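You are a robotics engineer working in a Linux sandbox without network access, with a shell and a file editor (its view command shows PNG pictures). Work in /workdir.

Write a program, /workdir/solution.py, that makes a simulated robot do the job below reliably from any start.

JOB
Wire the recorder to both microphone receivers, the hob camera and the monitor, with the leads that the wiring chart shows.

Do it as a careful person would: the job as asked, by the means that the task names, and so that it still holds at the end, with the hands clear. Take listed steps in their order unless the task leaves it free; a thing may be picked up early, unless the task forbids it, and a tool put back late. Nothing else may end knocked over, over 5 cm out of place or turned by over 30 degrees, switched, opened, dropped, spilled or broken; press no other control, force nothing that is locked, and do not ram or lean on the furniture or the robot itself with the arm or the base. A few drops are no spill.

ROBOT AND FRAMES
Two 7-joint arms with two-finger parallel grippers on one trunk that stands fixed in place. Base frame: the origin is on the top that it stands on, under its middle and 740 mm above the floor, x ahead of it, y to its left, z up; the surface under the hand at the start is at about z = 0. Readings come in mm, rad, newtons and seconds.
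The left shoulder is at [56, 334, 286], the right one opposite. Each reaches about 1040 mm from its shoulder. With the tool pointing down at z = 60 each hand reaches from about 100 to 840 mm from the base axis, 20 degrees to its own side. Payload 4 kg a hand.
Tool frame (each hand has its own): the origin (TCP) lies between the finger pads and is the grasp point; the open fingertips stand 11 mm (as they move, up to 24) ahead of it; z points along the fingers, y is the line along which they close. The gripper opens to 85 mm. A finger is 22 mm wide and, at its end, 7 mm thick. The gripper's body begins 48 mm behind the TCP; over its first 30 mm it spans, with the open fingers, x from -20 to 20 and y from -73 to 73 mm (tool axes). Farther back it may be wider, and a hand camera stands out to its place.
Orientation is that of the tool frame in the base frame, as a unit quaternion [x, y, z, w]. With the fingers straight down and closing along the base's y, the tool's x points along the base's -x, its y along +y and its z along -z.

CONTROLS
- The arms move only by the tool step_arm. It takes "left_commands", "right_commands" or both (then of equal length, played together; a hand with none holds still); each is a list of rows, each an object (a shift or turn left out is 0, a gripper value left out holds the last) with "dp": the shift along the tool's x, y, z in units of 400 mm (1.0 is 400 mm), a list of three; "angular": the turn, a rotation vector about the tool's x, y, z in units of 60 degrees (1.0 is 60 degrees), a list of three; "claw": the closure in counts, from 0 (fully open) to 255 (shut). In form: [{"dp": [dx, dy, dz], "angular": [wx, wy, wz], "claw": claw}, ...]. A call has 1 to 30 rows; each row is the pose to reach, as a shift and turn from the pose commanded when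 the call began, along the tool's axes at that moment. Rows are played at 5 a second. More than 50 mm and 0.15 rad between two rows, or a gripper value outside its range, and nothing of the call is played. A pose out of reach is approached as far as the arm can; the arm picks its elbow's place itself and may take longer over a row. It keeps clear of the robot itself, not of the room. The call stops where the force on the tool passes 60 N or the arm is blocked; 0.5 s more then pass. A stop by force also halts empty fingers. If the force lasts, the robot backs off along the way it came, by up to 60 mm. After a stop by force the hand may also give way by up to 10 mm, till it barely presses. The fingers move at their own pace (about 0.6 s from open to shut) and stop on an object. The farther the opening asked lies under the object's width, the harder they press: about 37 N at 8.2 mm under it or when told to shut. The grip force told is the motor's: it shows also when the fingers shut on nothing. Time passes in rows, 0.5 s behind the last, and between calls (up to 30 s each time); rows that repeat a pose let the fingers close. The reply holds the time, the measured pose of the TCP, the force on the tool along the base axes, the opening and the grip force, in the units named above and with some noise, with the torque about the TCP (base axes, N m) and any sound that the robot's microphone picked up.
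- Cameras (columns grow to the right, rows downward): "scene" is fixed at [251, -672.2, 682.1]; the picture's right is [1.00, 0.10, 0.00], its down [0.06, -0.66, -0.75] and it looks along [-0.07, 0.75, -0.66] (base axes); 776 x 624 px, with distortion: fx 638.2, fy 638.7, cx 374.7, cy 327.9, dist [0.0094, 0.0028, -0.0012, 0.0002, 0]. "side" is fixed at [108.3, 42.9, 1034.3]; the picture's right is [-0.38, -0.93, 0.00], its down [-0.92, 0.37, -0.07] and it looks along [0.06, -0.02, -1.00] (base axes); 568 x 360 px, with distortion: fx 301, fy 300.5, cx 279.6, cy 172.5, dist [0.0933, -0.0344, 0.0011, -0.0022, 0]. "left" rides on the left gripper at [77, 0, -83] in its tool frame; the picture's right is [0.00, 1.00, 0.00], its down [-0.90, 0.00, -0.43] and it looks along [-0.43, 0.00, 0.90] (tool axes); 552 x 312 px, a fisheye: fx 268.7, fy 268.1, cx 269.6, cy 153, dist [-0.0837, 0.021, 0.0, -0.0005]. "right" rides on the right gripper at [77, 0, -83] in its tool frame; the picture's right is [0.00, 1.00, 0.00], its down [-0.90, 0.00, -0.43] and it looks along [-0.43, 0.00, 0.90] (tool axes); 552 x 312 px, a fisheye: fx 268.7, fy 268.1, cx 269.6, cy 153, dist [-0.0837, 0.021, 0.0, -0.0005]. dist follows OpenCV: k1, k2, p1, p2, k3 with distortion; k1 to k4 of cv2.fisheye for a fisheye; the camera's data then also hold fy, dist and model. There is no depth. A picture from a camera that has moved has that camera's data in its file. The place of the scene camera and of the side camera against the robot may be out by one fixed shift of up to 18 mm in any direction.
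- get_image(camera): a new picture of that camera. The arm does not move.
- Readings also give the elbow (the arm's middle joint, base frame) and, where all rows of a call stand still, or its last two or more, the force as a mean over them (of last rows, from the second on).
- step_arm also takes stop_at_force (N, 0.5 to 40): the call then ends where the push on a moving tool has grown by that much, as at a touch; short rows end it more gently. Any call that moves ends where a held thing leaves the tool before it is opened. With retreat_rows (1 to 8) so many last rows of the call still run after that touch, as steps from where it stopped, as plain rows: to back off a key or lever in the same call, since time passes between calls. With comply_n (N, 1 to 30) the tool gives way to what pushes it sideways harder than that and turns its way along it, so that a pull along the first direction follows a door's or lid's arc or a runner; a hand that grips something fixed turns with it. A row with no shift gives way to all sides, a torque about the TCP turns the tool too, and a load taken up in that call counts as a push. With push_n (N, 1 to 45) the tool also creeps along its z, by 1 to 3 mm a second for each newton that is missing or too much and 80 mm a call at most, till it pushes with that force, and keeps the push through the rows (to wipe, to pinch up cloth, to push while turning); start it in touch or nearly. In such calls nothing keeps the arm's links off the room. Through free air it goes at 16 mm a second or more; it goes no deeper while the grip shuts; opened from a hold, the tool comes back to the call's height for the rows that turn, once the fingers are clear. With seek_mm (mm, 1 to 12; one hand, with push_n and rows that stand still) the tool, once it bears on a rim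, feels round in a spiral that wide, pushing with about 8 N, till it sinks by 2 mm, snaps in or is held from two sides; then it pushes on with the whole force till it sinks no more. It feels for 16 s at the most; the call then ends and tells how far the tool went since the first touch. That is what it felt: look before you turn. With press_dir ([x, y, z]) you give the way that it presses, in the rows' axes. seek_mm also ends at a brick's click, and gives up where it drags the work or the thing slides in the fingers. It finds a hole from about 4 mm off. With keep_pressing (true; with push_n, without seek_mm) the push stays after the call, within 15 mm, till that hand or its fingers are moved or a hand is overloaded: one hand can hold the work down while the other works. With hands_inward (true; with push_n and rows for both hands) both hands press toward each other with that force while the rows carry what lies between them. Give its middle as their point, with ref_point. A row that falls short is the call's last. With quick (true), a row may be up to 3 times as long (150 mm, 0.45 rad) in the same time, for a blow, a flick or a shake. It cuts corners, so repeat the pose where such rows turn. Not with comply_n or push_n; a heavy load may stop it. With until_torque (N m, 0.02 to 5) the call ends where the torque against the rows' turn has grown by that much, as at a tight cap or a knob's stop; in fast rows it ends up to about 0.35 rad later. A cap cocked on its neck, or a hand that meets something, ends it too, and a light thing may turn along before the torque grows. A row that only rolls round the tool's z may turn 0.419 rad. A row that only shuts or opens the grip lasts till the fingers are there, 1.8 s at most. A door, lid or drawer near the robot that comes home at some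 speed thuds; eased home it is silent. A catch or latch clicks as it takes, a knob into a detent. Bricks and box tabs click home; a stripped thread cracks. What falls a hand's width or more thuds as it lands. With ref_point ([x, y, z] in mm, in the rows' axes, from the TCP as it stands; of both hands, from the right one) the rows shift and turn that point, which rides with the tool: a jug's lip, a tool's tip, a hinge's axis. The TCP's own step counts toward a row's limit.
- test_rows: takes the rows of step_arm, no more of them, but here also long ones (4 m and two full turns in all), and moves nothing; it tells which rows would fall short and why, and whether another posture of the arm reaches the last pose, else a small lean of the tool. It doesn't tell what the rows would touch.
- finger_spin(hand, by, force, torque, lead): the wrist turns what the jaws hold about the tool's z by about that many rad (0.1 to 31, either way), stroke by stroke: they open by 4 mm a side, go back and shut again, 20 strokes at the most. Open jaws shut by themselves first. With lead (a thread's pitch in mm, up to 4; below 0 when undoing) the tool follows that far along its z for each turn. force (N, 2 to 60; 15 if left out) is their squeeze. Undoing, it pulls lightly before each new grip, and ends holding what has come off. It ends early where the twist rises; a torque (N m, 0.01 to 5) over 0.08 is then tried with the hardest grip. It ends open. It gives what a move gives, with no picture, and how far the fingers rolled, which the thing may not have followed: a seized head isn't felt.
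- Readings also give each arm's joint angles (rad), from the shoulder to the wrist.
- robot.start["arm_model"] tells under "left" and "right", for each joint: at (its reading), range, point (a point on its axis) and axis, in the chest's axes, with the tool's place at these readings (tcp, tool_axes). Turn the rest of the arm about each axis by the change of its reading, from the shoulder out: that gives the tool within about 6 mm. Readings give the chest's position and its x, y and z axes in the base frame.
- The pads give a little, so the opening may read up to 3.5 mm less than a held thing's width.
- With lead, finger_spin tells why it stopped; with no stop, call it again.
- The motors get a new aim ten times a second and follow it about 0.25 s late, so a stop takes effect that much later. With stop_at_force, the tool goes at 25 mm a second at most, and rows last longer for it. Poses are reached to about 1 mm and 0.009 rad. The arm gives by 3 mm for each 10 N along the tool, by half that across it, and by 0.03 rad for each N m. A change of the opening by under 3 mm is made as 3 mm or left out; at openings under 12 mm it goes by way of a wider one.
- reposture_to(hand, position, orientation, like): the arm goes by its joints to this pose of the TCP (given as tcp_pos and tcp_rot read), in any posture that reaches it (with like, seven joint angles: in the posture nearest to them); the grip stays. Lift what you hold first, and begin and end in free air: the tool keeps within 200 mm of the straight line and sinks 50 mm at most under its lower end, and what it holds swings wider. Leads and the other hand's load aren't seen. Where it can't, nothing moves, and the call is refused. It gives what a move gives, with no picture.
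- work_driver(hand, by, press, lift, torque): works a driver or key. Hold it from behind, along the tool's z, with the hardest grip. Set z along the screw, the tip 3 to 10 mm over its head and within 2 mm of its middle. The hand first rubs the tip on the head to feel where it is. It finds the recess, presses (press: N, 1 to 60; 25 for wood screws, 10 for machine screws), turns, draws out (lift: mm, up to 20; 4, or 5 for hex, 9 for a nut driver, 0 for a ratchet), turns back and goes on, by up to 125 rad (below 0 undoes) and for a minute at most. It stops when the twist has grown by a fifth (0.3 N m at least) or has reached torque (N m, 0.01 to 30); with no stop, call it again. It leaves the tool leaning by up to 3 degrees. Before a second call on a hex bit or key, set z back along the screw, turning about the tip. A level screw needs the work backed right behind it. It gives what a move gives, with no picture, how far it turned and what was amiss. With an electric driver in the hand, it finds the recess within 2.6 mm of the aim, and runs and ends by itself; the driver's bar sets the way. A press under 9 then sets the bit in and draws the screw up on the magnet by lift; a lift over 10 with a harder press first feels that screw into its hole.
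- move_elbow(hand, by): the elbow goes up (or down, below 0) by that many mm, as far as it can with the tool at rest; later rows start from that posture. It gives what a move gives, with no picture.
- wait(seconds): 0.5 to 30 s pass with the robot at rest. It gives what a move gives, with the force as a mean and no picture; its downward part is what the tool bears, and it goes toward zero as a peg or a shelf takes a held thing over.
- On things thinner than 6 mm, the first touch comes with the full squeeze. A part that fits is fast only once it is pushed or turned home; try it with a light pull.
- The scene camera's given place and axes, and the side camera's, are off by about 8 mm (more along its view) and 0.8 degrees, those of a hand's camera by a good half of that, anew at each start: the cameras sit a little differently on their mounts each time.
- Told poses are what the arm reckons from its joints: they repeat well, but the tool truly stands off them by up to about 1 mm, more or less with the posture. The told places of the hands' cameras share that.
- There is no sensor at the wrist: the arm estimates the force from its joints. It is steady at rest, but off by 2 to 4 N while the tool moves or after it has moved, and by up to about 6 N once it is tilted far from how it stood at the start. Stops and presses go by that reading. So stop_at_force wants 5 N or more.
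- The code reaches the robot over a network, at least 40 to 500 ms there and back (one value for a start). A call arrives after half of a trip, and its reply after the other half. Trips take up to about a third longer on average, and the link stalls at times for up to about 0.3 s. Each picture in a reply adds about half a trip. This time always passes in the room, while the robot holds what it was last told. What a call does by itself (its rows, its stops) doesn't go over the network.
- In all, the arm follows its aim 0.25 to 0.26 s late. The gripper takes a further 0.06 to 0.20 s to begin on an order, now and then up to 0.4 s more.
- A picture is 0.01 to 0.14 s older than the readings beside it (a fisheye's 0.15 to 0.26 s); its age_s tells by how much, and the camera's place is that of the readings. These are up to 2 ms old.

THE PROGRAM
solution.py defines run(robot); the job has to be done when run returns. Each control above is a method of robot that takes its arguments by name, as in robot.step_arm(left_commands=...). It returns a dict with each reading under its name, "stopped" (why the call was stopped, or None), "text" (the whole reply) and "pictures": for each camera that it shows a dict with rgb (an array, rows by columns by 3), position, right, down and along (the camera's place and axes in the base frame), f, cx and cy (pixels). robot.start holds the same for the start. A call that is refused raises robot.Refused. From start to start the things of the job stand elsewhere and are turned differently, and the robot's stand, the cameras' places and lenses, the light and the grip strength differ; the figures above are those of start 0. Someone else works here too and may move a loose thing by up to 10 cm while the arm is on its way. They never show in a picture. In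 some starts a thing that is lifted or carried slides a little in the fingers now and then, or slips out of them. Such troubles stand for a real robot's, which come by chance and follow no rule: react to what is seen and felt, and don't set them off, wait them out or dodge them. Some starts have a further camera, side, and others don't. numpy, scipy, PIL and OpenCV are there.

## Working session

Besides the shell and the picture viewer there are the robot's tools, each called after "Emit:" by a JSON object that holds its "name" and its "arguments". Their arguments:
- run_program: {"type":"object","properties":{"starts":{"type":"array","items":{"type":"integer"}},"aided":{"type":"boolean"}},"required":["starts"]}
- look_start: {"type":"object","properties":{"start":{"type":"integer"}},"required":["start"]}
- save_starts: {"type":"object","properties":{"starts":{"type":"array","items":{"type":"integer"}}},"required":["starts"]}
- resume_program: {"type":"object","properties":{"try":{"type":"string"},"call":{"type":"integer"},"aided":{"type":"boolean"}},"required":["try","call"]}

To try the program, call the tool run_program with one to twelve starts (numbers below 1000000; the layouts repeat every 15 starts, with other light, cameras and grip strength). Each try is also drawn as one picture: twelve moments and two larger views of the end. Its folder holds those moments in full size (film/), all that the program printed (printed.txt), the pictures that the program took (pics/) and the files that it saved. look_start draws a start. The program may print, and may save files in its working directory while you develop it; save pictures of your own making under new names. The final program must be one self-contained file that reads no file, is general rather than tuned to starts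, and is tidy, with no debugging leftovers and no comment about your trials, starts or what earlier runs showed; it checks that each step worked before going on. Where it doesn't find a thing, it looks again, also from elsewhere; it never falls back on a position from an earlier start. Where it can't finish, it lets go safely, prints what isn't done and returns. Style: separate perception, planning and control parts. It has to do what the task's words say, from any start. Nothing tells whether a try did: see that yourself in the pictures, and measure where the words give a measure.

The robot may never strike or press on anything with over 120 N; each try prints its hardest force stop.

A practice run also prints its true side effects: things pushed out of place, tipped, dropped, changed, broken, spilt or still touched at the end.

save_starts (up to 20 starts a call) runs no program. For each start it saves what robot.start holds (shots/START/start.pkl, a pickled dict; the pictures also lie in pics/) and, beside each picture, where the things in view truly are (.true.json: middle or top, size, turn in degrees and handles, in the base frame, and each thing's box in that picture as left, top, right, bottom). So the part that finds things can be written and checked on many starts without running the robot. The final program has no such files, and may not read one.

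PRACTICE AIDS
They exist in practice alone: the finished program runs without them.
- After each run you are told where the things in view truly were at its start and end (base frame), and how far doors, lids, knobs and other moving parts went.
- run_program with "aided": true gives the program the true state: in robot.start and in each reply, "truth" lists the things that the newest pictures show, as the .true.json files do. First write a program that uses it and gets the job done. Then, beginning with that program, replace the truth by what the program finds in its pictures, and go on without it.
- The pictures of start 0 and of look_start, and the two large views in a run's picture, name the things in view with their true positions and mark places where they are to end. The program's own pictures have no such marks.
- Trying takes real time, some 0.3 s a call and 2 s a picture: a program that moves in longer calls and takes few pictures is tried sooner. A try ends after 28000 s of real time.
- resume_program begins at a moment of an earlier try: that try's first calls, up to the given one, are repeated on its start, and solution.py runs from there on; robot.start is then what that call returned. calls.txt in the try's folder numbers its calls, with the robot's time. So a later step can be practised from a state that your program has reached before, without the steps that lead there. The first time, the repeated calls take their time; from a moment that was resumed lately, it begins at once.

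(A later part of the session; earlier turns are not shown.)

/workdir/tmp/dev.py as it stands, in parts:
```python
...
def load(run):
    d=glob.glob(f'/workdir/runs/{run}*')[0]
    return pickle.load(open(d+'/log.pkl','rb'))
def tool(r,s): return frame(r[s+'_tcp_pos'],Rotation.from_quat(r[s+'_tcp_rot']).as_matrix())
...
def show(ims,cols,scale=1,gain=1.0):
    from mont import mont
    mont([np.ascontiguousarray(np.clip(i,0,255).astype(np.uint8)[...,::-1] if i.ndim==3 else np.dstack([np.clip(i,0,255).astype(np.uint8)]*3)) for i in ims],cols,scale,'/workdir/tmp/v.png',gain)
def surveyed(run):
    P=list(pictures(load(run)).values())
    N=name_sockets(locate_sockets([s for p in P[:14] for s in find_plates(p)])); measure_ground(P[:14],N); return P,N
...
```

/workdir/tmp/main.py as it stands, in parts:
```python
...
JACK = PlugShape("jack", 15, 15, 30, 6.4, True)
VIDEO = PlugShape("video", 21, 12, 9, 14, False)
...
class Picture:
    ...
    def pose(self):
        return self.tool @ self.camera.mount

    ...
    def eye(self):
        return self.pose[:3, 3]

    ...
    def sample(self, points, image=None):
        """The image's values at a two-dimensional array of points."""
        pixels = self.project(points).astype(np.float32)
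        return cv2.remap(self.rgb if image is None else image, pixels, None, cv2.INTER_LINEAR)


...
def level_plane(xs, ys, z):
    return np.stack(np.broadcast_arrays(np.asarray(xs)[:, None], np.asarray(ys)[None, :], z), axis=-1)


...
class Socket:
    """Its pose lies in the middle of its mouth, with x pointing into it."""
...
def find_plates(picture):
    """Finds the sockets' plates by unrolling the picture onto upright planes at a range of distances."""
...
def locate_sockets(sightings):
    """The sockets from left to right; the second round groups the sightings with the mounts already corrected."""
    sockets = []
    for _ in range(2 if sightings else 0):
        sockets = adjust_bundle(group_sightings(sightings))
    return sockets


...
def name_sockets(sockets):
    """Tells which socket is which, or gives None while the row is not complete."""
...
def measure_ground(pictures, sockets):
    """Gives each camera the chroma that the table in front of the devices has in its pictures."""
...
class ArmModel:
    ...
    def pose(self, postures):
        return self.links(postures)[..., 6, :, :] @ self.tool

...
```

```bash
cd /workdir; cat src/4_control.py src/5_job.py
```

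```text
# ======================================================================================
# Control
# ======================================================================================

class Link:
    """The line to the robot, with its latest readings."""

    def __init__(self, robot):
        self.robot = robot
        self.reading = robot.start
        self.sounds = []        # a snap for each plug that went home, a pop for each that came out

    def ask(self, name, **arguments):
        try:
            return getattr(self.robot, name)(**arguments)
        except self.robot.Refused as refusal:
            raise Setback(f"{name} was refused: {refusal}") from refusal

    def act(self, name, **arguments):
        self.reading = self.ask(name, **arguments)
        self.sounds += re.findall("snap|pop", str(self.reading.get("heard")))
        return self.reading


class Hand:
    """One arm with its gripper and camera."""
    CLAW_COUNTS = ((0, 22, 38.4, 85.3), (255, 190, 140, 0))

    def __init__(self, link, side):
        self.link = link
        self.side = side
        self.camera = Camera(link.reading["pictures"][side], self.pose)

    def _read(self, name):
        return np.array(self.link.reading[f"{self.side}_{name}"], float)

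    @property
    def pose(self):
        return frame(self._read("tcp_pos"), Rotation.from_quat(self._read("tcp_rot")).as_matrix())

    @property
    def posture(self):
        return self._read("joint angles")

    @property
    def width(self):
        return float(self._read("width"))

    def picture(self):
        self.link.act("wait", seconds=0.5)
        return Picture(self.link.ask("get_image", camera=self.side)["pictures"][self.side]["rgb"], self.camera, self.pose)

    def _rows(self, poses, stride):
        """Rows of step_arm that pass through the poses, at most stride mm apart."""
        origin, rows = inverse(self.pose), []
        for last, pose in zip([self.pose, *poses], poses):
            distance, angle = separation(last, pose)
            count = max(1, int(np.ceil(max(distance / stride, angle / 0.12))))
            for share in np.arange(1, count + 1) / count:
                step = origin @ blend(last, pose, share)
                spin = Rotation.from_matrix(step[:3, :3]).as_rotvec()
                rows.append({"dp": (step[:3, 3] / 400).tolist(), "angular": (spin / rad(60)).tolist()})
        return rows

    def _step(self, rows, **options):
        return self.link.act("step_arm", **{f"{self.side}_commands": rows}, **options)

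    def can_glide(self, poses):
        rows = self._rows(poses, np.inf)[:30]
        return "fall short" not in self.link.ask("test_rows", **{f"{self.side}_commands": rows})["text"]

    def glide(self, poses, stride=35, **guard):
        """Moves the tool through the poses on straight lines and makes sure that it arrived."""
        poses = list(poses)
        while poses:
            count = max(n for n in range(1, len(poses) + 1) if n == 1 or len(self._rows(poses[:n], stride)) < 30)
            for way in (poses[:count], poses[count - 1:count]):
                rows = self._rows(way, stride)
                stopped = self._step(rows + rows[-1:], **guard)["stopped"]
                distance, angle = separation(self.pose, way[-1])
                if stopped or distance < 3 and angle < 0.04:
                    break
            if stopped or distance > 5 or angle > 0.06:
                raise Setback(f"the {self.side} hand did not arrive ({stopped or f'{distance:.0f} mm short'})")
            poses = poses[count:]

    def feel(self, pose, force):
        """Moves slowly toward the pose until something pushes back; tells whether it did."""
        stride = max(4, separation(self.pose, pose)[0] / 29)
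        return bool(self._step(self._rows([pose], stride), stop_at_force=force)["stopped"])

    def seek(self, direction, tip):
        """Feels round for a hole and pushes into it. The tool gives way about the tip, a point in its own frame."""
        self._step([{}] * 10, push_n=30, seek_mm=5, press_dir=(self.pose[:3, :3].T @ direction).tolist(), ref_point=tip.tolist())

    def open_to(self, width):
        """Sets the opening; 0 shuts the fingers on whatever is between them."""
        self._step([{"claw": int(round(np.interp(width, *self.CLAW_COUNTS)))}] * 2)

    def repose(self, arm, way):
        """Goes through the postures by the joints, in stretches short enough to keep to the planned line."""
        for posture in way:
            count = int(np.ceil(np.abs(posture - self.posture).max() / 0.7))
            for like in np.linspace(self.posture, posture, count + 1)[1:]:
                pose = arm.pose(like)
                stopped = self.link.act("reposture_to", hand=self.side, position=pose[:3, 3].tolist(), like=like.tolist(),
                                        orientation=Rotation.from_matrix(pose[:3, :3]).as_quat().tolist())["stopped"]
                if stopped or separation(self.pose, pose)[0] > 15:
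                    raise Setback(f"the {self.side} arm did not arrive ({stopped or 'out of reach'})")


class Arms:
    """Moves one arm at a time through free air, with the other parked at its own side."""

    def __init__(self, robot):
        self.link = Link(robot)
        self.hands = {side: Hand(self.link, side) for side in SIDES}
        self.models = {side: ArmModel(robot.start, side) for side in SIDES}
        self.room = Room(self.models)
        self.cameras = [block(x, y, z, bottom=z) for x, y, z in
                        (shot["position"] for name, shot in robot.start["pictures"].items() if name not in SIDES)]
        self.router = Router(self.room)
        self.parked = set()

    def rise(self):
        """Lifts both hands off their starting places, up and away from the chart."""
        for hand in self.hands.values():
            x, _, z = hand.pose[:3, 3]
            hand.glide([shift(min(0, 380 - x), 0, max(0, 400 - z)) @ hand.pose], stride=45)
            hand.open_to(TRAVEL_OPENING)

    def _obstacle(self, side):
        return self.room.arm_blocks(side, self.hands[side].posture)

    def _travel(self, side, posture):
        hand = self.hands[side]
        hand.repose(self.models[side], self.router.route(side, hand.posture, posture, self._obstacle(opposite(side))))

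    def park(self, side):
        """Brings the hand out to the arm's own side, and away from the fixed cameras."""
        if side in self.parked:
            return
        x, y, _ = self.models[side].base
        forward, outward, heading = grid((-100, 0, 120, 240), (330, 240), rad(np.arange(0, 360, 30)))
        poses = shift(x + forward, y + np.sign(y) * outward, 400) @ pointing_down(heading, 0)
        hiding = 1 - gap(self.cameras, hand_balls(poses, TRAVEL_OPENING), HAND_RADII, most=150) / 150
        costs = 3 * hiding + (330 - outward) / 100 + np.abs(forward - 60) / 200
        posture = self.router.best_posture(side, self.hands[side].posture, poses, costs, self._obstacle(opposite(side)))[1]
        if posture is None:
            raise Setback(f"no place to park the {side} arm")
        self._travel(side, posture)
        self.parked.add(side)

    def go(self, side, posture):
        self.park(opposite(side))
        self.parked.discard(side)
        self._travel(side, posture)
        return self.hands[side]

    def retire(self):
        """Leaves both hands well clear of the work."""
        for side in sorted(SIDES, key=lambda side: self.hands[side].pose[2, 3]):
            try:
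                self.park(side)
            except Setback as setback:
                print(f"The {side} arm stays where it is: {setback}.")

    def starts(self):
        """Each arm's posture, with what it costs to change over to that arm."""
        return {side: (hand.posture, self.change_cost(side)) for side, hand in self.hands.items()}

    def change_cost(self, side):
        return 1.0 if side in self.parked and opposite(side) not in self.parked else 0.0

    def look(self, poses, costs, sides=SIDES):
        """Takes a picture from the best of the tool poses that an arm can reach, or gives None."""
        options = [(*self.router.best_posture(side, self.hands[side].posture, poses, costs + self.change_cost(side),
                                              self.room.parked(opposite(side))), side) for side in sides]
        for _, posture, side in sorted(options, key=lambda option: option[0]):
            try:
                if posture is not None:
                    return self.go(side, posture).picture()
            except Setback as setback:
                print(f"No look with the {side} hand: {setback}.")
        return None


class Handling:
    """Carries out a move with one hand, which already hovers over its spot."""
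    SNAG = 15           # a pull of so many N on the cable ends a carry

    def __init__(self, hand, move):
        self.hand = hand
        self.move = move
        self.path = move.path
        self.taken = False

    def _descend(self):
        self.hand.open_to(self.move.opening)
        if not self.hand.can_glide(self.path[:GRASP + 1]):
            raise Setback("the hand can't reach down there")
        self.hand.glide(self.path[:ABOVE + 1], stride=25)

    def tip_over(self):
        self._descend()
        self.hand.glide(self.path[GRASP:], stride=5, stop_at_force=8)

    def take(self):
        """Feels its way down to the table, shuts the fingers and makes sure of what they hold."""
        hand, grasp = self.hand, self.path[GRASP]
        self._descend()
        height = hand.pose[2, 3] - grasp[2, 3] + 1.2 if hand.feel(shift(z=-5) @ grasp, force=6) else 0
        if height > 5:
            raise Setback(f"the fingers met something {height:.0f} mm too early")
        hand.glide([shift(z=height) @ grasp])
        hand.open_to(0)
        self.path = shift(z=hand.pose[2, 3] - grasp[2, 3]) @ self.path
        self._check_hold()
        self.taken = True

    def _check_hold(self):
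        if not -2.5 < self.hand.width - self.move.width < 1.8:
            raise Setback(f"the fingers hold {self.hand.width:.1f} mm instead of {self.move.width:.1f} mm")

    @property
    def holding(self):
        return self.taken and self.hand.width > 2

    def carry(self):
        """Goes along the path up to its last step."""
        self.hand.glide(self.path[GRASP + 1:-1], stride=22, stop_at_force=self.SNAG)
        self._check_hold()

    def lay_down(self):
        self.hand.feel(self.path[-1], force=7)

    def put_back(self, way):
        self.hand.glide(way[:-1], stride=22, stop_at_force=self.SNAG)
        self.hand.feel(way[-1], force=7)

    def plug_in(self, socket):
        """From just before the socket's mouth, feels the plug in and pushes till it snaps home."""
        hand, plug, home = self.hand, self.move.plug, self.path[-1]
        seat = socket.pose @ shift(-BODY_HALF)
        stand_off = socket.shape.tip_length + STAND_OFF
        ahead = find_along(hand.picture(), plug.colour, plug.shape, seat @ shift(-stand_off), (0,))
        print("   in hand", ahead)
        if ahead is None or abs(ahead) > 9:
            raise Setback("the plug has shifted in the fingers")
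        for _ in range(3):
            depth = self._push_home(socket, home)
            if depth is None:
                return
            jammed = hand.pose
            if depth > 4:
                home = straightened(home, jammed, socket)
            hand.glide([shift(*(-(depth + 8) * seat[:3, 0])) @ jammed, shift(*(-stand_off * seat[:3, 0])) @ home], stride=6)
            self._check_hold()
        raise Setback("the plug did not go home")

    def _push_home(self, socket, home):
        """Gives None once the plug has snapped in, else how deep its tip got."""
        hand, inward, length = self.hand, socket.pose[:3, 0], socket.shape.tip_length
        heard_before = len(hand.link.sounds)

        def snapped():
            return hand.link.sounds[heard_before:][-1:] == ["snap"]

        def depth():
            return length + (hand.pose[:3, 3] - home[:3, 3]) @ inward

        touched = hand.feel(shift(*(8 * inward)) @ home, force=7)
        print("   touch", (hand.pose[:3, 3] - home[:3, 3]).round(1))
        if touched and not snapped() and depth() < 9:
            hand.seek(inward, place(inverse(home) @ socket.pose, [[length, 0, 0]])[0])
            print("   seek", (hand.pose[:3, 3] - home[:3, 3]).round(1), round(np.degrees(separation(hand.pose, home)[1]), 1), snapped())
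        if touched and not snapped() and depth() > 2:
            hand.feel(shift(*((length - depth() + 35) * inward)) @ hand.pose, force=30)
            print("   push", (hand.pose[:3, 3] - home[:3, 3]).round(1), snapped())
        return None if snapped() else depth()

    def let_go(self):
        """Opens the fingers and lifts them clear: first straight up, then also away from the devices."""
        if self.move.opening:
            self.hand.open_to(max(self.move.width, self.hand.width * self.taken) + 12)
        clear = shift(z=25) @ self.hand.pose
        back = 15 if self.move.socket and clear[2, 3] > self.path[-1][2, 3] + 15 else 0
        self.hand.glide([clear, shift(-back, 0, max(125 - clear[2, 3], 25)) @ clear])

# ======================================================================================
# The job
# ======================================================================================

class Survey:
    """Finds and names the sockets, calibrates the hand cameras on them and reads the chart."""

    def __init__(self, arms):
        self.arms = arms
        self.pictures = []
        self.sightings = []

    def _look(self, side, target, heading, distance):
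        picture = self.arms.look(*views(target, heading, 35, distance), sides=(side,))
        if picture:
            self.pictures.append(picture)
            self.sightings += find_plates(picture)

    def find_sockets(self):
        for side, y, distance in (("right", -170, 300), ("left", 170, 300), ("left", 500, 300), ("right", -500, 300),
                                  ("right", -80, 240), ("right", 120, 240), ("left", 350, 240), ("left", 650, 240)):
            self._look(side, (320, y, SOCKET_HEIGHT), 0, distance)
            sockets = name_sockets(locate_sockets(self.sightings))
            if sockets:
                self.arms.room.set_devices(sockets)
                return sockets
        raise Setback("the sockets were not all found")

    def calibrate(self, side, sockets):
        """Looks at the sockets within the arm's reach from both sides and from the front."""
        base = self.arms.models[side].base
        places = np.array([socket.pose[:3, 3] for socket in sockets.values()])
        middle = places.mean(axis=0)
        middle[1] = np.clip((middle[1] + base[1]) / 2, places[:, 1].min() + 100, places[:, 1].max() - 100)
        for heading, distance in ((35, 230), (0, 210), (-35, 230))[::1 if side == "left" else -1]:
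            self._look(side, middle, heading, distance)

    def read_chart(self, sockets):
        x, y, _ = sockets["CAM"].pose[:3, 3]
        for beside, distance in ((0, 450), (150, 430), (-150, 430), (0, 560)):
            picture = self.arms.look(*views((x + 280, y + beside, 200), 0, 65, distance))
            colours = picture and read_chart(picture)
            if colours:
                return dict(zip(colours, CHART_ROWS))
        raise Setback("the wiring chart could not be read")

    def run(self):
        """Gives the sockets by name, and the names of each lead's two sockets by its colour."""
        sockets = self.find_sockets()
        self.calibrate("left", sockets)
        leads = self.read_chart(sockets)
        self.calibrate("right", sockets)
        sockets = name_sockets(locate_sockets(self.sightings)) or sockets
        self.arms.room.set_devices(sockets)
        measure_ground(self.pictures, sockets)
        return sockets, leads


class Wiring:
    """Plugs in one lead after the other, looking at the table anew before every move."""
    ROUNDS = 3
    MOVES_FOR_A_LEAD = 10
    STANDING_OUT = 3        # a plug that is further out than this is not home

    def __init__(self, arms, sockets, leads):
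        self.arms = arms
        self.sockets = sockets
        self.leads = leads
        self.colours = {name: colour for colour, names in leads.items() for name in names}
        self.table = Table(sockets, {colour: sockets[names[0]].shape for colour, names in leads.items()})
        self.planner = MovePlanner(arms.room, self.table, sockets)
        self.seated = set()     # sockets whose plug was heard to snap in and is seen to be home

    def open_sockets(self, colour):
        return [name for name in self.leads[colour] if name not in self.seated]

    def inspect(self, names):
        """Looks at the sockets from close by, and once more from the side at those that don't seem right."""
        for heading in (0, 30):
            waiting, names = sorted(names, key=lambda name: self.sockets[name].pose[1, 3]), []
            while waiting:
                places = np.array([self.sockets[name].pose[:3, 3] for name in waiting])
                count = np.sum(places[:, 1] < places[0, 1] + 150)
                picture = self.arms.look(*views(places[:count].mean(axis=0), heading, 15, 180 + 12 * count))
                for name in waiting[:count]:
                    out = picture and self.table.inspect(picture, name, self.colours[name])
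                    print("   inspect", name, out)
                    if out is None or out > self.STANDING_OUT:
                        names.append(name)
                waiting = waiting[count:]
        self.seated -= set(names)

    def find_plugs(self, colour):
        """Looks down on the table where the lead's plugs were last seen, and then from elsewhere."""
        wanted = sum(name not in self.table.inserted for name in self.leads[colour])
        known = [plug.place[1] for plug in self.table.loose(colour)]
        y = np.mean(known or [self.sockets[name].pose[1, 3] for name in self.leads[colour]])
        found, plugs = [], []
        for x, beside in ((190, 0), (190, 200), (190, -200), (110, 0), (260, 0), (190, 400), (190, -400)):
            if len(plugs) < wanted:
                picture = self.arms.look(*views((self.table.front - 320 + x, y + beside, 0), 0, 0, 400))
                found += self.table.update(picture) if picture else []
                plugs = [plug for plug in self.table.loose(colour) if plug in found]
        return plugs

    def plan(self, colour):
        """Chooses a move, brings the hand over its spot, and settles the move from a close look."""
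        names = self.open_sockets(colour)
        part_way = [self.table.inserted[name] for name in names if name in self.table.inserted]
        move = self.planner.best_move(part_way[:1] or self.find_plugs(colour), names, self.arms.starts())
        print("plan", describe(move))
        if move is None:
            return None
        hand = self.arms.go(move.side, move.posture)
        if part_way:
            return move
        self.table.update(hand.picture())
        plugs = [plug for plug in self.table.loose(colour) if np.linalg.norm(plug.place - move.plug.place) < 25]
        settled = self.planner.best_move(plugs, names, {move.side: (hand.posture, 0)}, near=move.spot)
        print("  ->", describe(settled))
        if settled is None or settled.cost > move.cost + 2.5:
            self.planner.failed.append(move.path[GRASP])
            raise Setback("the close look showed things otherwise")
        return settled

    def carry_out(self, move):
        handling = Handling(self.arms.hands[move.side], move)
        in_socket = bool(move.plug.socket)
        try:
            if not move.opening:
                self.planner.failed.append(move.path[GRASP])
                handling.tip_over()
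                return
            handling.take()
            handling.carry()
            if move.socket:
                in_socket = True
                handling.plug_in(self.sockets[move.socket])
                self.seated.add(move.socket)
                self.table.plugs = [plug for plug in self.table.plugs if plug is not move.plug]
            else:
                handling.lay_down()
        except Setback as setback:
            print("   setback", setback)
            self.planner.failed.append(move.path[GRASP])
            if handling.holding:
                in_socket = bool(move.plug.socket)
                handling.put_back(self.planner.way_back(move, handling.hand.pose))
            raise
        finally:
            handling.let_go()
            if in_socket:
                self.inspect([move.socket])

    def wire(self, colour):
        impasses = 0
        for _ in range(self.MOVES_FOR_A_LEAD):
            if not self.open_sockets(colour) or impasses == 2:
                return
            try:
                move = self.plan(colour)
                impasses += move is None
                if move:
                    self.carry_out(move)
            except Setback as setback:
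                print(f"The {colour} lead: {setback}.")

    def order(self):
        """The leads in the job's order; of the two microphones', the one with a plug nearer the devices goes first."""
        first, second, *rest = self.leads
        nearness = {colour: max((plug.place[0] for plug in self.find_plugs(colour)), default=0) for colour in (first, second)}
        return sorted(nearness, key=nearness.get, reverse=True) + rest

    def run(self):
        colours = self.order()
        for _ in range(self.ROUNDS):
            for colour in colours:
                self.wire(colour)
            self.inspect(self.seated)
            if len(self.seated) == len(self.sockets):
                return


def run(robot):
    arms = Arms(robot)
    wiring = None
    try:
        arms.rise()
        wiring = Wiring(arms, *Survey(arms).run())
        wiring.run()
    except Setback as setback:
        print(f"Stopped: {setback}.")
    arms.retire()
    missing = [name for row in CHART_ROWS for name in row if wiring is None or name not in wiring.seated]
    print(f"Not done: no plug is home in {', '.join(missing)}." if missing else "All four leads are plugged in at both ends.")
```

```bash
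cd /workdir; for f in dev.py describe.py recorder.py pr.sh sg.py sf.py sm.py ov.py t4.py; do echo "=== $f"; cat tmp/$f; done; ls runs
```

```text
=== dev.py
import pickle,time,sys,glob,os
os.system('cat /workdir/src/[1-5]*.py > /workdir/tmp/main.py')
sys.path.insert(0,'/workdir/tmp')
from main import *
import main
np.set_printoptions(precision=2,suppress=True,linewidth=180)
def load(run):
    d=glob.glob(f'/workdir/runs/{run}*')[0]
    return pickle.load(open(d+'/log.pkl','rb'))
def tool(r,s): return frame(r[s+'_tcp_pos'],Rotation.from_quat(r[s+'_tcp_rot']).as_matrix())
def pictures(log):
    out={}; last=log[0][2]; cams={s:Camera(last['pictures'][s],tool(last,s)) for s in SIDES}
    for i,(n,kw,r) in enumerate(log):
        if n=='get_image':
            s=kw['camera']; p=Picture(r['pictures'][s]['rgb'],cams[s],tool(last,s)); p.reading=last; p.n=i; p.side=s; out[i]=p
        elif isinstance(r,dict) and 'clock' in r: last=r
    return out
def truth(start):
    import json
    T={}
    for f in glob.glob(f'/workdir/shots/{start%15}/pics/*.true.json'):
        for t in json.load(open(f))['things']:
            if 'plug' in t['name']:
                h=rad(t['yaw']+90); back=10 if 'jack' in t['name'] else -0.5
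                T[(t['name'].split()[0],t['centre'][0]-back*np.cos(h),t['centre'][1]-back*np.sin(h))]=wrap(h)
    return [(*k,v) for k,v in T.items()]
def show(ims,cols,scale=1,gain=1.0):
    from mont import mont
    mont([np.ascontiguousarray(np.clip(i,0,255).astype(np.uint8)[...,::-1] if i.ndim==3 else np.dstack([np.clip(i,0,255).astype(np.uint8)]*3)) for i in ims],cols,scale,'/workdir/tmp/v.png',gain)
def surveyed(run):
    P=list(pictures(load(run)).values())
    N=name_sockets(locate_sockets([s for p in P[:14] for s in find_plates(p)])); measure_ground(P[:14],N); return P,N
def draw(p,blocks,k=3,gain=1.6):
    im=np.clip(cv2.resize(p.rgb,None,fx=k,fy=k,interpolation=cv2.INTER_CUBIC)*gain,0,255).astype(np.uint8)
    for x,y,top,hx,hy,r,h,bot in blocks:
        if hy>500: continue
        T=shift(x,y,0)@turn('z',h); hx+=r; hy+=r
        c=np.array([[-hx,-hy],[hx,-hy],[hx,hy],[-hx,hy],[-hx,-hy]])
        L=[(np.r_[a,top],np.r_[b,top]) for a,b in zip(c,c[1:])]+[(np.r_[a,max(bot,0)],np.r_[a,top]) for a in c[[0,3]]]
        for a,b in L:
            cv2.polylines(im,[np.int32((p.project(place(T,np.linspace(a,b,10)))+.5)*k-.5)],False,(255,0,255),1)
    return im
SH=dict(red=JACK,blue=JACK,yellow=VIDEO,green=VIDEO); ROWS=dict(zip(SH,CHART_ROWS))
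def describe(m):
    if m is None: return 'NONE'
    g=m.path[GRASP]; e=m.path[-1]; hd=lambda T:np.degrees(np.arctan2(-T[0,1],T[1,1])+0)
    return f"{m.cost:.1f} {m.side} {'cable' if m.width<6 else 'body'} plug{m.plug.place.round()} h{np.degrees(heading_of(m.plug.pose)):.0f} spot{m.spot.round()} hand{hd(g):.0f} tilt{np.degrees(np.arcsin(-g[2,0])):.0f} open{m.opening:.0f} -> {m.socket or e[:2,3].round()} h{hd(e):.0f} q{m.posture.round(1)}"
=== describe.py


def describe(m):
    if m is None: return 'NONE'
    g=m.path[GRASP]; e=m.path[-1]; hd=lambda T:np.degrees(np.arctan2(-T[0,1],T[1,1])+0)
    return f"{m.cost:.1f} {m.side[0]} {m.plug.colour} {'tip' if not m.width else 'cable' if m.width<6 else 'pin' if m.width<7 else 'body'} plug{m.plug.place.round()} h{np.degrees(heading_of(m.plug.pose)):.0f} spot{m.spot.round()} hand{hd(g):.0f} tilt{np.degrees(np.arcsin(-g[2,0])):.0f} open{m.opening:.0f} -> {m.socket or e[:2,3].round()} h{hd(e):.0f}"
=== recorder.py


# ---- development only: records every call
import pickle as _pickle, time as _time, traceback as _traceback
_plain_run = run
class _Recorder:
    def __init__(s, robot):
        s._robot = robot; s.start = robot.start; s.Refused = robot.Refused; s.log = [('start', {}, robot.start)]
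        s.out = open('trace.txt', 'w'); s.cpu = _time.process_time()
    def __getattr__(s, name):
        def call(**kw):
            cpu = _time.process_time() - s.cpu
            try:
                r = getattr(s._robot, name)(**kw)
            except s.Refused as e:
                s.log.append((name, kw, str(e))); print(len(s.log) - 1, name, 'REFUSED', e, file=s.out, flush=True); raise
            s.log.append((name, kw, r)); s.cpu = _time.process_time()
            h = kw.get('hand') or kw.get('camera') or ('left' if 'left_commands' in kw else 'right')
            opts = {k: v for k, v in kw.items() if k in ('stop_at_force', 'push_n', 'seek_mm')}
            extra = {k: str(v)[:90] for k, v in r.items() if not k.startswith(('left_', 'right_', 'chest', 'left joints', 'right joints', 'taken')) and k not in ('text', 'clock', 'stopped', 'pictures', 'truth')}
            print(len(s.log) - 1, name[:6], h[0], r.get('clock', ''), f'cpu{cpu:.1f}' if cpu > 0.5 else '', opts or '', r.get(h + '_tcp_pos', ''), r.get(h + '_wrist_force', ''), r.get(h + '_width', ''), extra or '',
                  r['text'][:150] if name == 'test_rows' else '', file=s.out, flush=True)
            return r
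        return call
def run(robot):
    global print
    import builtins
    rec = _Recorder(robot); debug = open('debug.txt', 'w')
    def print(*a, **k):
        if 'file' in k: return builtins.print(*a, **k)
        if not str(a[0]).startswith((' ', 'plan')): builtins.print(f'[{len(rec.log) - 1}]', *a, **k)
        builtins.print('#', *a, file=rec.out, flush=True); builtins.print(f'[{len(rec.log) - 1}]', *a, file=debug, flush=True)
    try:
        _plain_run(rec)
    except Exception:
        print(_traceback.format_exc())
    finally:
        _pickle.dump(rec.log, open('log.pkl', 'wb'))
=== pr.sh
#!/bin/bash
# short log of runs: pr.sh 019_start3 ...
for r in "$@"; do for d in /workdir/runs/$r; do echo "== $(basename $d)"; f=$d/debug.txt; [ -f $f ] || f=$d/printed.txt
grep -v -e "inspect.* -\?[012]\.[0-9]*\(e-[0-9]*\)\?$" -e "   touch" -e "^\[[0-9]*\] plan [0-9]" -e "in hand -\?[0-4]\." -e "True$" -e "   setback" $f | sed -E 's/([0-9]\.[0-9])[0-9]+/\1/; s/ spot\[[^]]*\]//; s/ +/ /g; s/\. / /g; s/\.\]/]/g' | cut -c1-200; done; done
=== sg.py
# sg.py run n n n ... : small full pictures, 3 a row
from dev import *
P=pictures(load(sys.argv[1])); ns=[min(P,key=lambda k:abs(k-int(a))) for a in sys.argv[2:]]
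ims=[]
for n in ns:
    im=np.ascontiguousarray(np.clip(P[n].rgb[:250,60:480]*1.4,0,255).astype(np.uint8)); cv2.putText(im,str(n),(3,245),0,0.5,(255,0,255),1); ims.append(im)
show(ims,3,1.0,1.0)
=== sf.py
# sf.py run n n n ... : show full pictures
from dev import *
P=pictures(load(sys.argv[1])); ns=[int(a) for a in sys.argv[2:]]
def near(n): return P[min(P,key=lambda k:abs(k-n))]
print([near(n).n for n in ns])
show([near(n).rgb[:200,30:510] for n in ns],2,1.35,1.4)
=== sm.py
# sm.py run:n run:n ... : centre crops
from dev import *
C={}
ims=[]
for a in sys.argv[1:]:
    r,n=a.split(':'); n=int(n)
    if r not in C: C[r]=pictures(load(r))
    P=C[r]; p=P[min(P,key=lambda k:abs(k-n))]; ims.append(p.rgb[60:312,170:370])
show(ims,4,1.7,1.5)
=== ov.py
# ov.py run [from to]: overview pictures of a run
from dev import *
P=pictures(load(sys.argv[1])); a,b=(int(sys.argv[2]),int(sys.argv[3])) if len(sys.argv)>2 else (0,9999)
ns=[n for n,p in P.items() if a<=n<=b and p.eye[2]>350 and abs(p.tool[2,2])>.95][:12]; print(ns)
ims=[]
for n in ns:
    im=np.ascontiguousarray(np.clip(P[n].rgb[:190,50:490]*1.4,0,255).astype(np.uint8)); cv2.putText(im,str(n),(3,185),0,0.5,(255,0,255),1); ims.append(im)
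show(ims,3,1.0,1.0)
=== t4.py
from dev import *
for st in map(int,sys.argv[1:]):
    run=f'013_start{st}'; P,N=surveyed(run); start=load(run)[0][2]
    arms={s:ArmModel(start,s) for s in SIDES}; R=Room(arms); R.set_devices(N); T=Table(N,SH)
    for p in P:
        if p.eye[2]>370 and abs(p.tool[2,2])>.97: T.update(p,[])
    M=MovePlanner(R,T,N); print('start',st,len(T.plugs))
    for plug in T.plugs:
        t=time.time(); m=M.best_move([plug],ROWS[plug.colour],[],{s:(np.array(start[s+'_joint angles']),0) for s in SIDES})
        print(f' {plug.colour[0]} {time.time()-t:.1f}s',describe(m) if m else ('NONE',plug.place))
002_start8
003_start0
004_start0
005_start0
006_start7
007_start2
008_start9
010_start4
011_start1
012_start0
012_start5
013_start10
013_start12
013_start14
013_start2
013_start4
013_start6
014_start0
015_start0
016_start0
017_start0
018_start0
019_start15
019_start3
020_start1
020_start2
020_start5
020_start9
021_start16
021_start19
021_start21
021_start24
022_start10
022_start11
022_start12
022_start13
022_start14
022_start7
022_start8
```

View /workdir/start0/pics/000_scene.png

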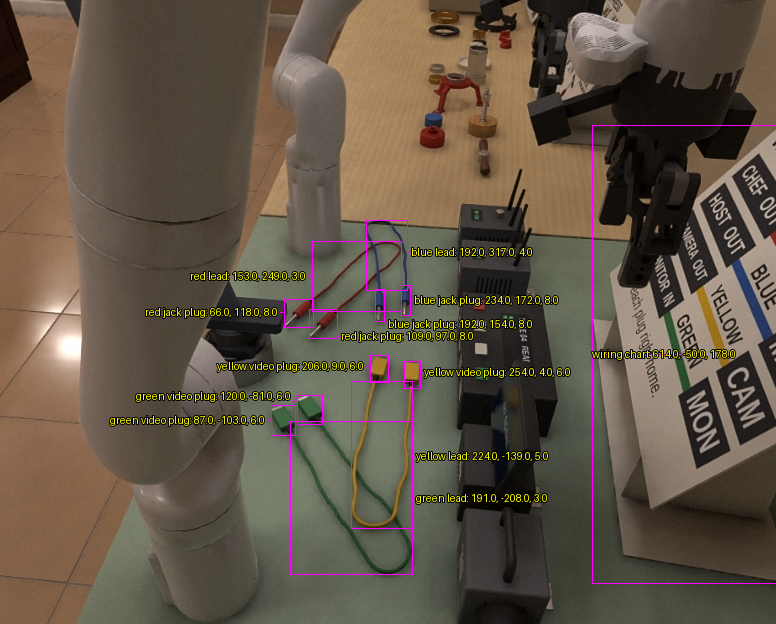

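```bash
cd /workdir/tmp; cat mont.py; cat > allov.py <<'EOF'
from dev import *
runs={0:'019_start15',1:'020_start1',2:'020_start2',3:'019_start3',4:'021_start19',5:'020_start5',6:'021_start21',7:'022_start7',8:'022_start8',9:'020_start9',10:'022_start10',11:'022_start11',12:'022_start12',13:'022_start13',14:'022_start14'}
ims=[]
for k in map(int,sys.argv[1:]):
    P,N=surveyed(runs[k])
    p=[p for p in P if p.eye[2]>350 and abs(p.tool[2,2])>.95][0]
    y0=N['CAM'].pose[1,3]
    im=p.sample(level_plane(np.arange(400,0,-1.),y0+np.arange(420,-420,-1.),5))
    im=np.ascontiguousarray(np.clip(im*1.5,0,255).astype(np.uint8)); cv2.putText(im,str(k),(3,25),0,0.9,(255,0,255),2); ims.append(im)
show(ims,2,1.0,1.0)
EOF
python allov.py 6 7 12 13 14 4
```

```text
import sys,cv2,numpy as np,os
def mont(files,cols,scale,out,gain=1.0):
    ims=[]
    for f in files:
        im=cv2.imread(f) if isinstance(f,str) else f
        im=cv2.resize(im,None,fx=scale,fy=scale,interpolation=cv2.INTER_CUBIC if scale>1 else cv2.INTER_AREA)
        im=np.clip(im*float(gain),0,255).astype(np.uint8)
        if isinstance(f,str): cv2.putText(im,os.path.basename(f)[:-4],(5,15),0,.5,(0,255,255),1)
        ims.append(im)
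    H=max(i.shape[0] for i in ims);W=max(i.shape[1] for i in ims)
    ims=[cv2.copyMakeBorder(i,0,H-i.shape[0],0,W-i.shape[1],0) for i in ims]
    while len(ims)%cols: ims.append(ims[0]*0)
    cv2.imwrite(out,np.vstack([np.hstack(ims[k:k+cols]) for k in range(0,len(ims),cols)]))
if __name__=='__main__':
    mont(sys.argv[4:],int(sys.argv[1]),float(sys.argv[2]),'/workdir/tmp/v.png',float(sys.argv[3]))
```

View /workdir/tmp/v.png

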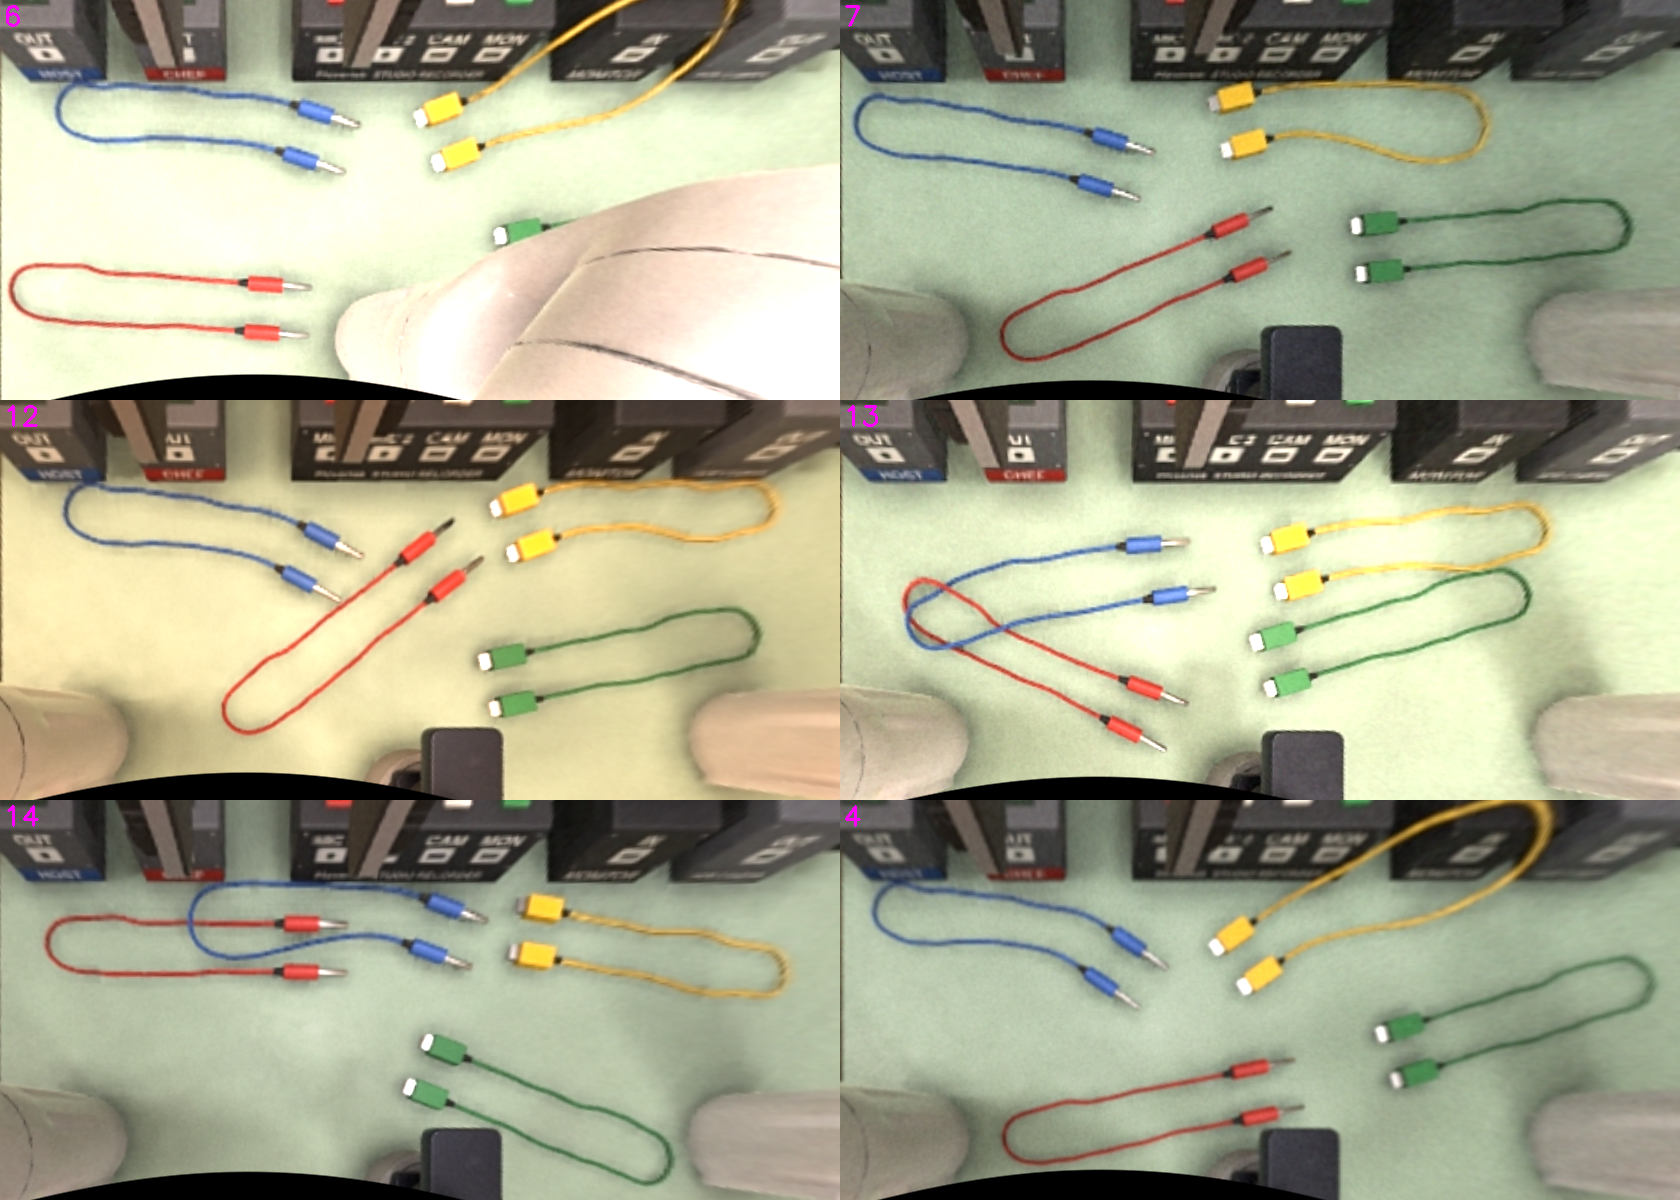

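```bash
cd /workdir/tmp; sed -i 's/show(ims,2,1.0,1.0)/show(ims,3,0.65,1.0)/' allov.py; python allov.py 0 1 2 3 5 8 9 10 11
```

```text
Traceback (most recent call last):
  File "/workdir/tmp/allov.py", line 5, in <module>
    P,N=surveyed(runs[k])
        ~~~~~~~~^^^^^^^^^
  File "/workdir/tmp/dev.py", line 32, in surveyed
    N=name_sockets(locate_sockets([s for p in P[:14] for s in find_plates(p)])); measure_ground(P[:14],N); return P,N
                                                                                 ~~~~~~~~~~~~~~^^^^^^^^^^
  File "/workdir/tmp/main.py", line 378, in measure_ground
    x, y, _ = np.mean([socket.pose[:3, 3] for socket in sockets.values()], axis=0)
                                                        ^^^^^^^^^^^^^^
AttributeError: 'NoneType' object has no attribute 'values'
```

View /workdir/tmp/v.png

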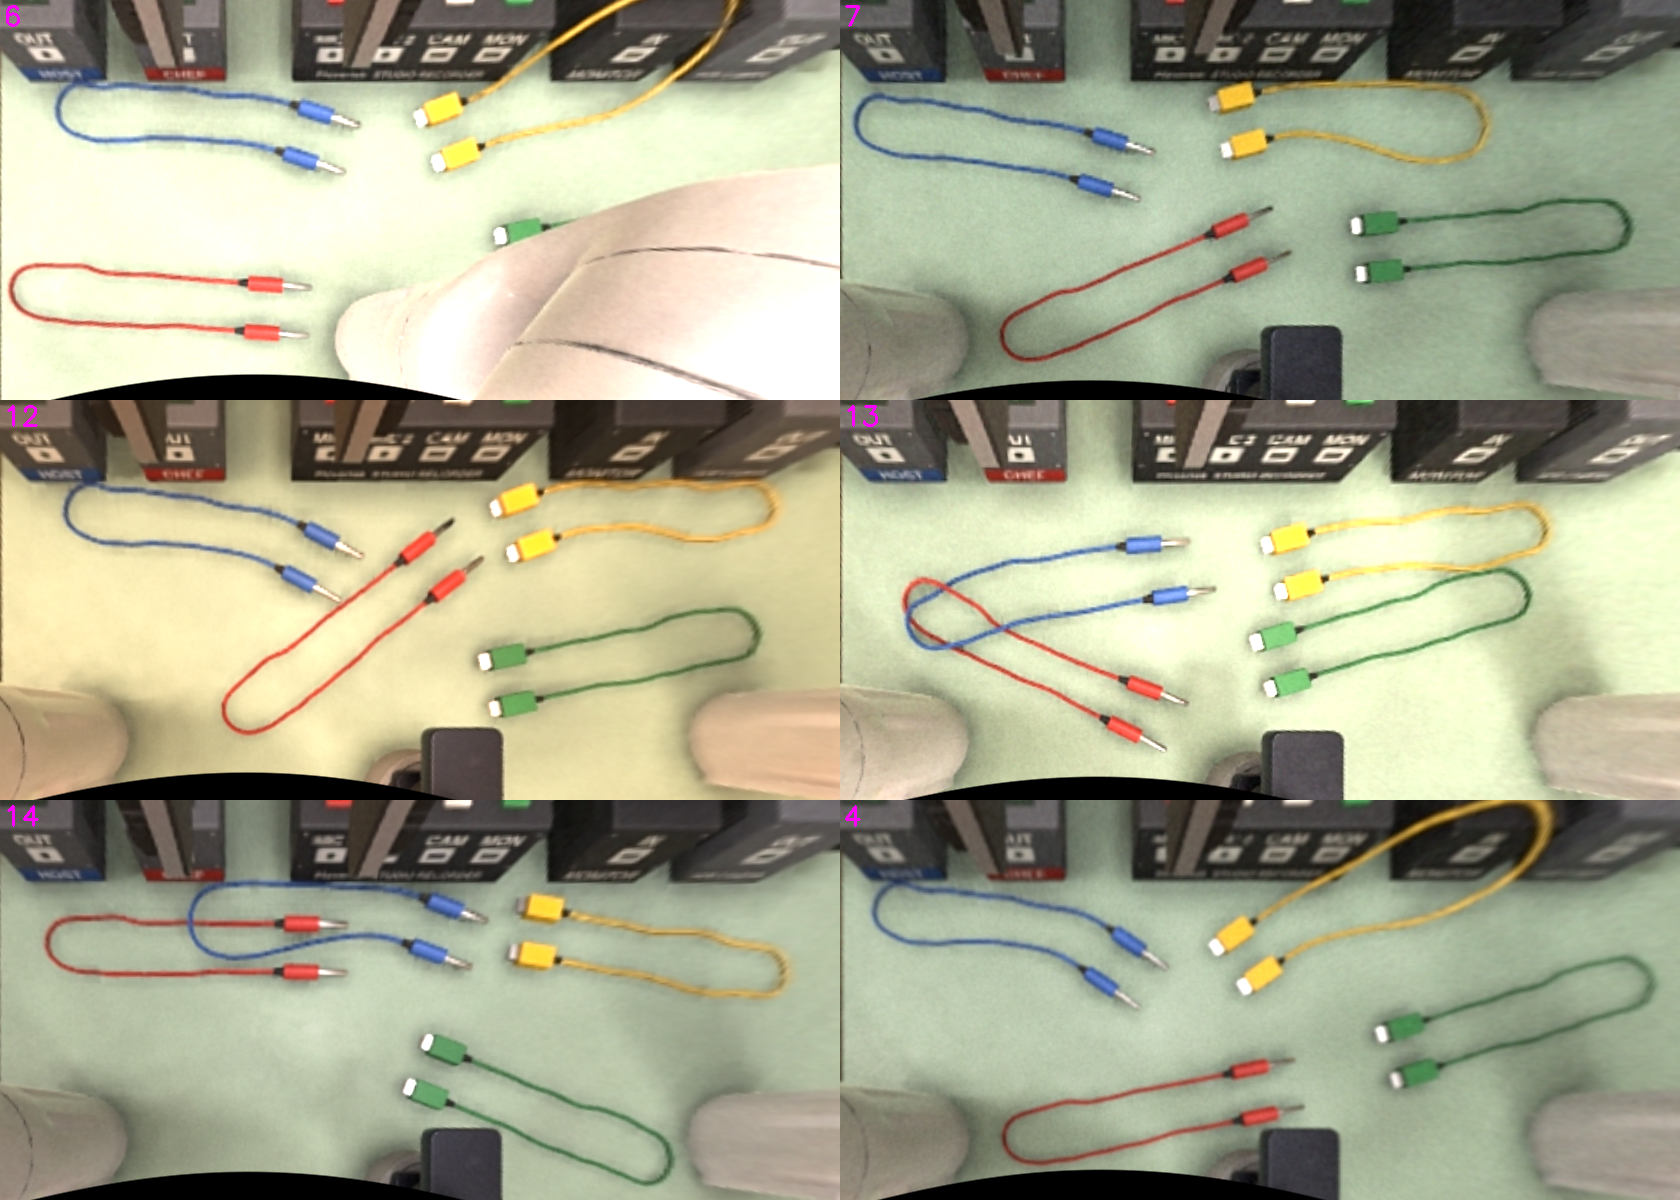

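```bash
cd /workdir/tmp; python - <<'EOF'
s=open('dev.py').read()
s=s.replace("""    N=name_sockets(locate_sockets([s for p in P[:14] for s in find_plates(p)])); measure_ground(P[:14],N); return P,N""",
"""    k=[i for i,p in enumerate(P) if i>5 and p.eye[2]>350 and abs(p.tool[2,2])>.95][0]
    S=[p for p in P[:k] if abs(p.tool[2,2])>.62]
    d=glob.glob(f'/workdir/runs/{run}*')[0]+'/survey.pkl'
    if os.path.exists(d):
        cams,poses=pickle.load(open(d,'rb'))
        for p in P: p.camera.mount,p.camera.ground=cams[p.side]
        return P,{n:Socket(JACK if r else VIDEO,T,[]) for n,(r,T) in poses.items()}
    N=name_sockets(locate_sockets([s for p in S for s in find_plates(p)])); measure_ground(S,N)
    pickle.dump(({p.side:(p.camera.mount,p.camera.ground) for p in P},{n:(s.shape.round,s.pose) for n,s in N.items()}),open(d,'wb'))
    return P,N""")
open('dev.py','w').write(s)
EOF
rm v.png; python allov.py 0 1 2 3 5 8 9 10 11
```

```text
Traceback (most recent call last):
  File "/workdir/tmp/allov.py", line 5, in <module>
    P,N=surveyed(runs[k])
        ~~~~~~~~^^^^^^^^^
  File "/workdir/tmp/dev.py", line 32, in surveyed
    k=[i for i,p in enumerate(P) if i>5 and p.eye[2]>350 and abs(p.tool[2,2])>.95][0]
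      ~~~~~~~~~~~~~~~~~~~~~~~~~~~~~~~~~~~~~~~~~~~~~~~~~~~~~~~~~~~~~~~~~~~~~~~~~~~~^^^
IndexError: list index out of range
```

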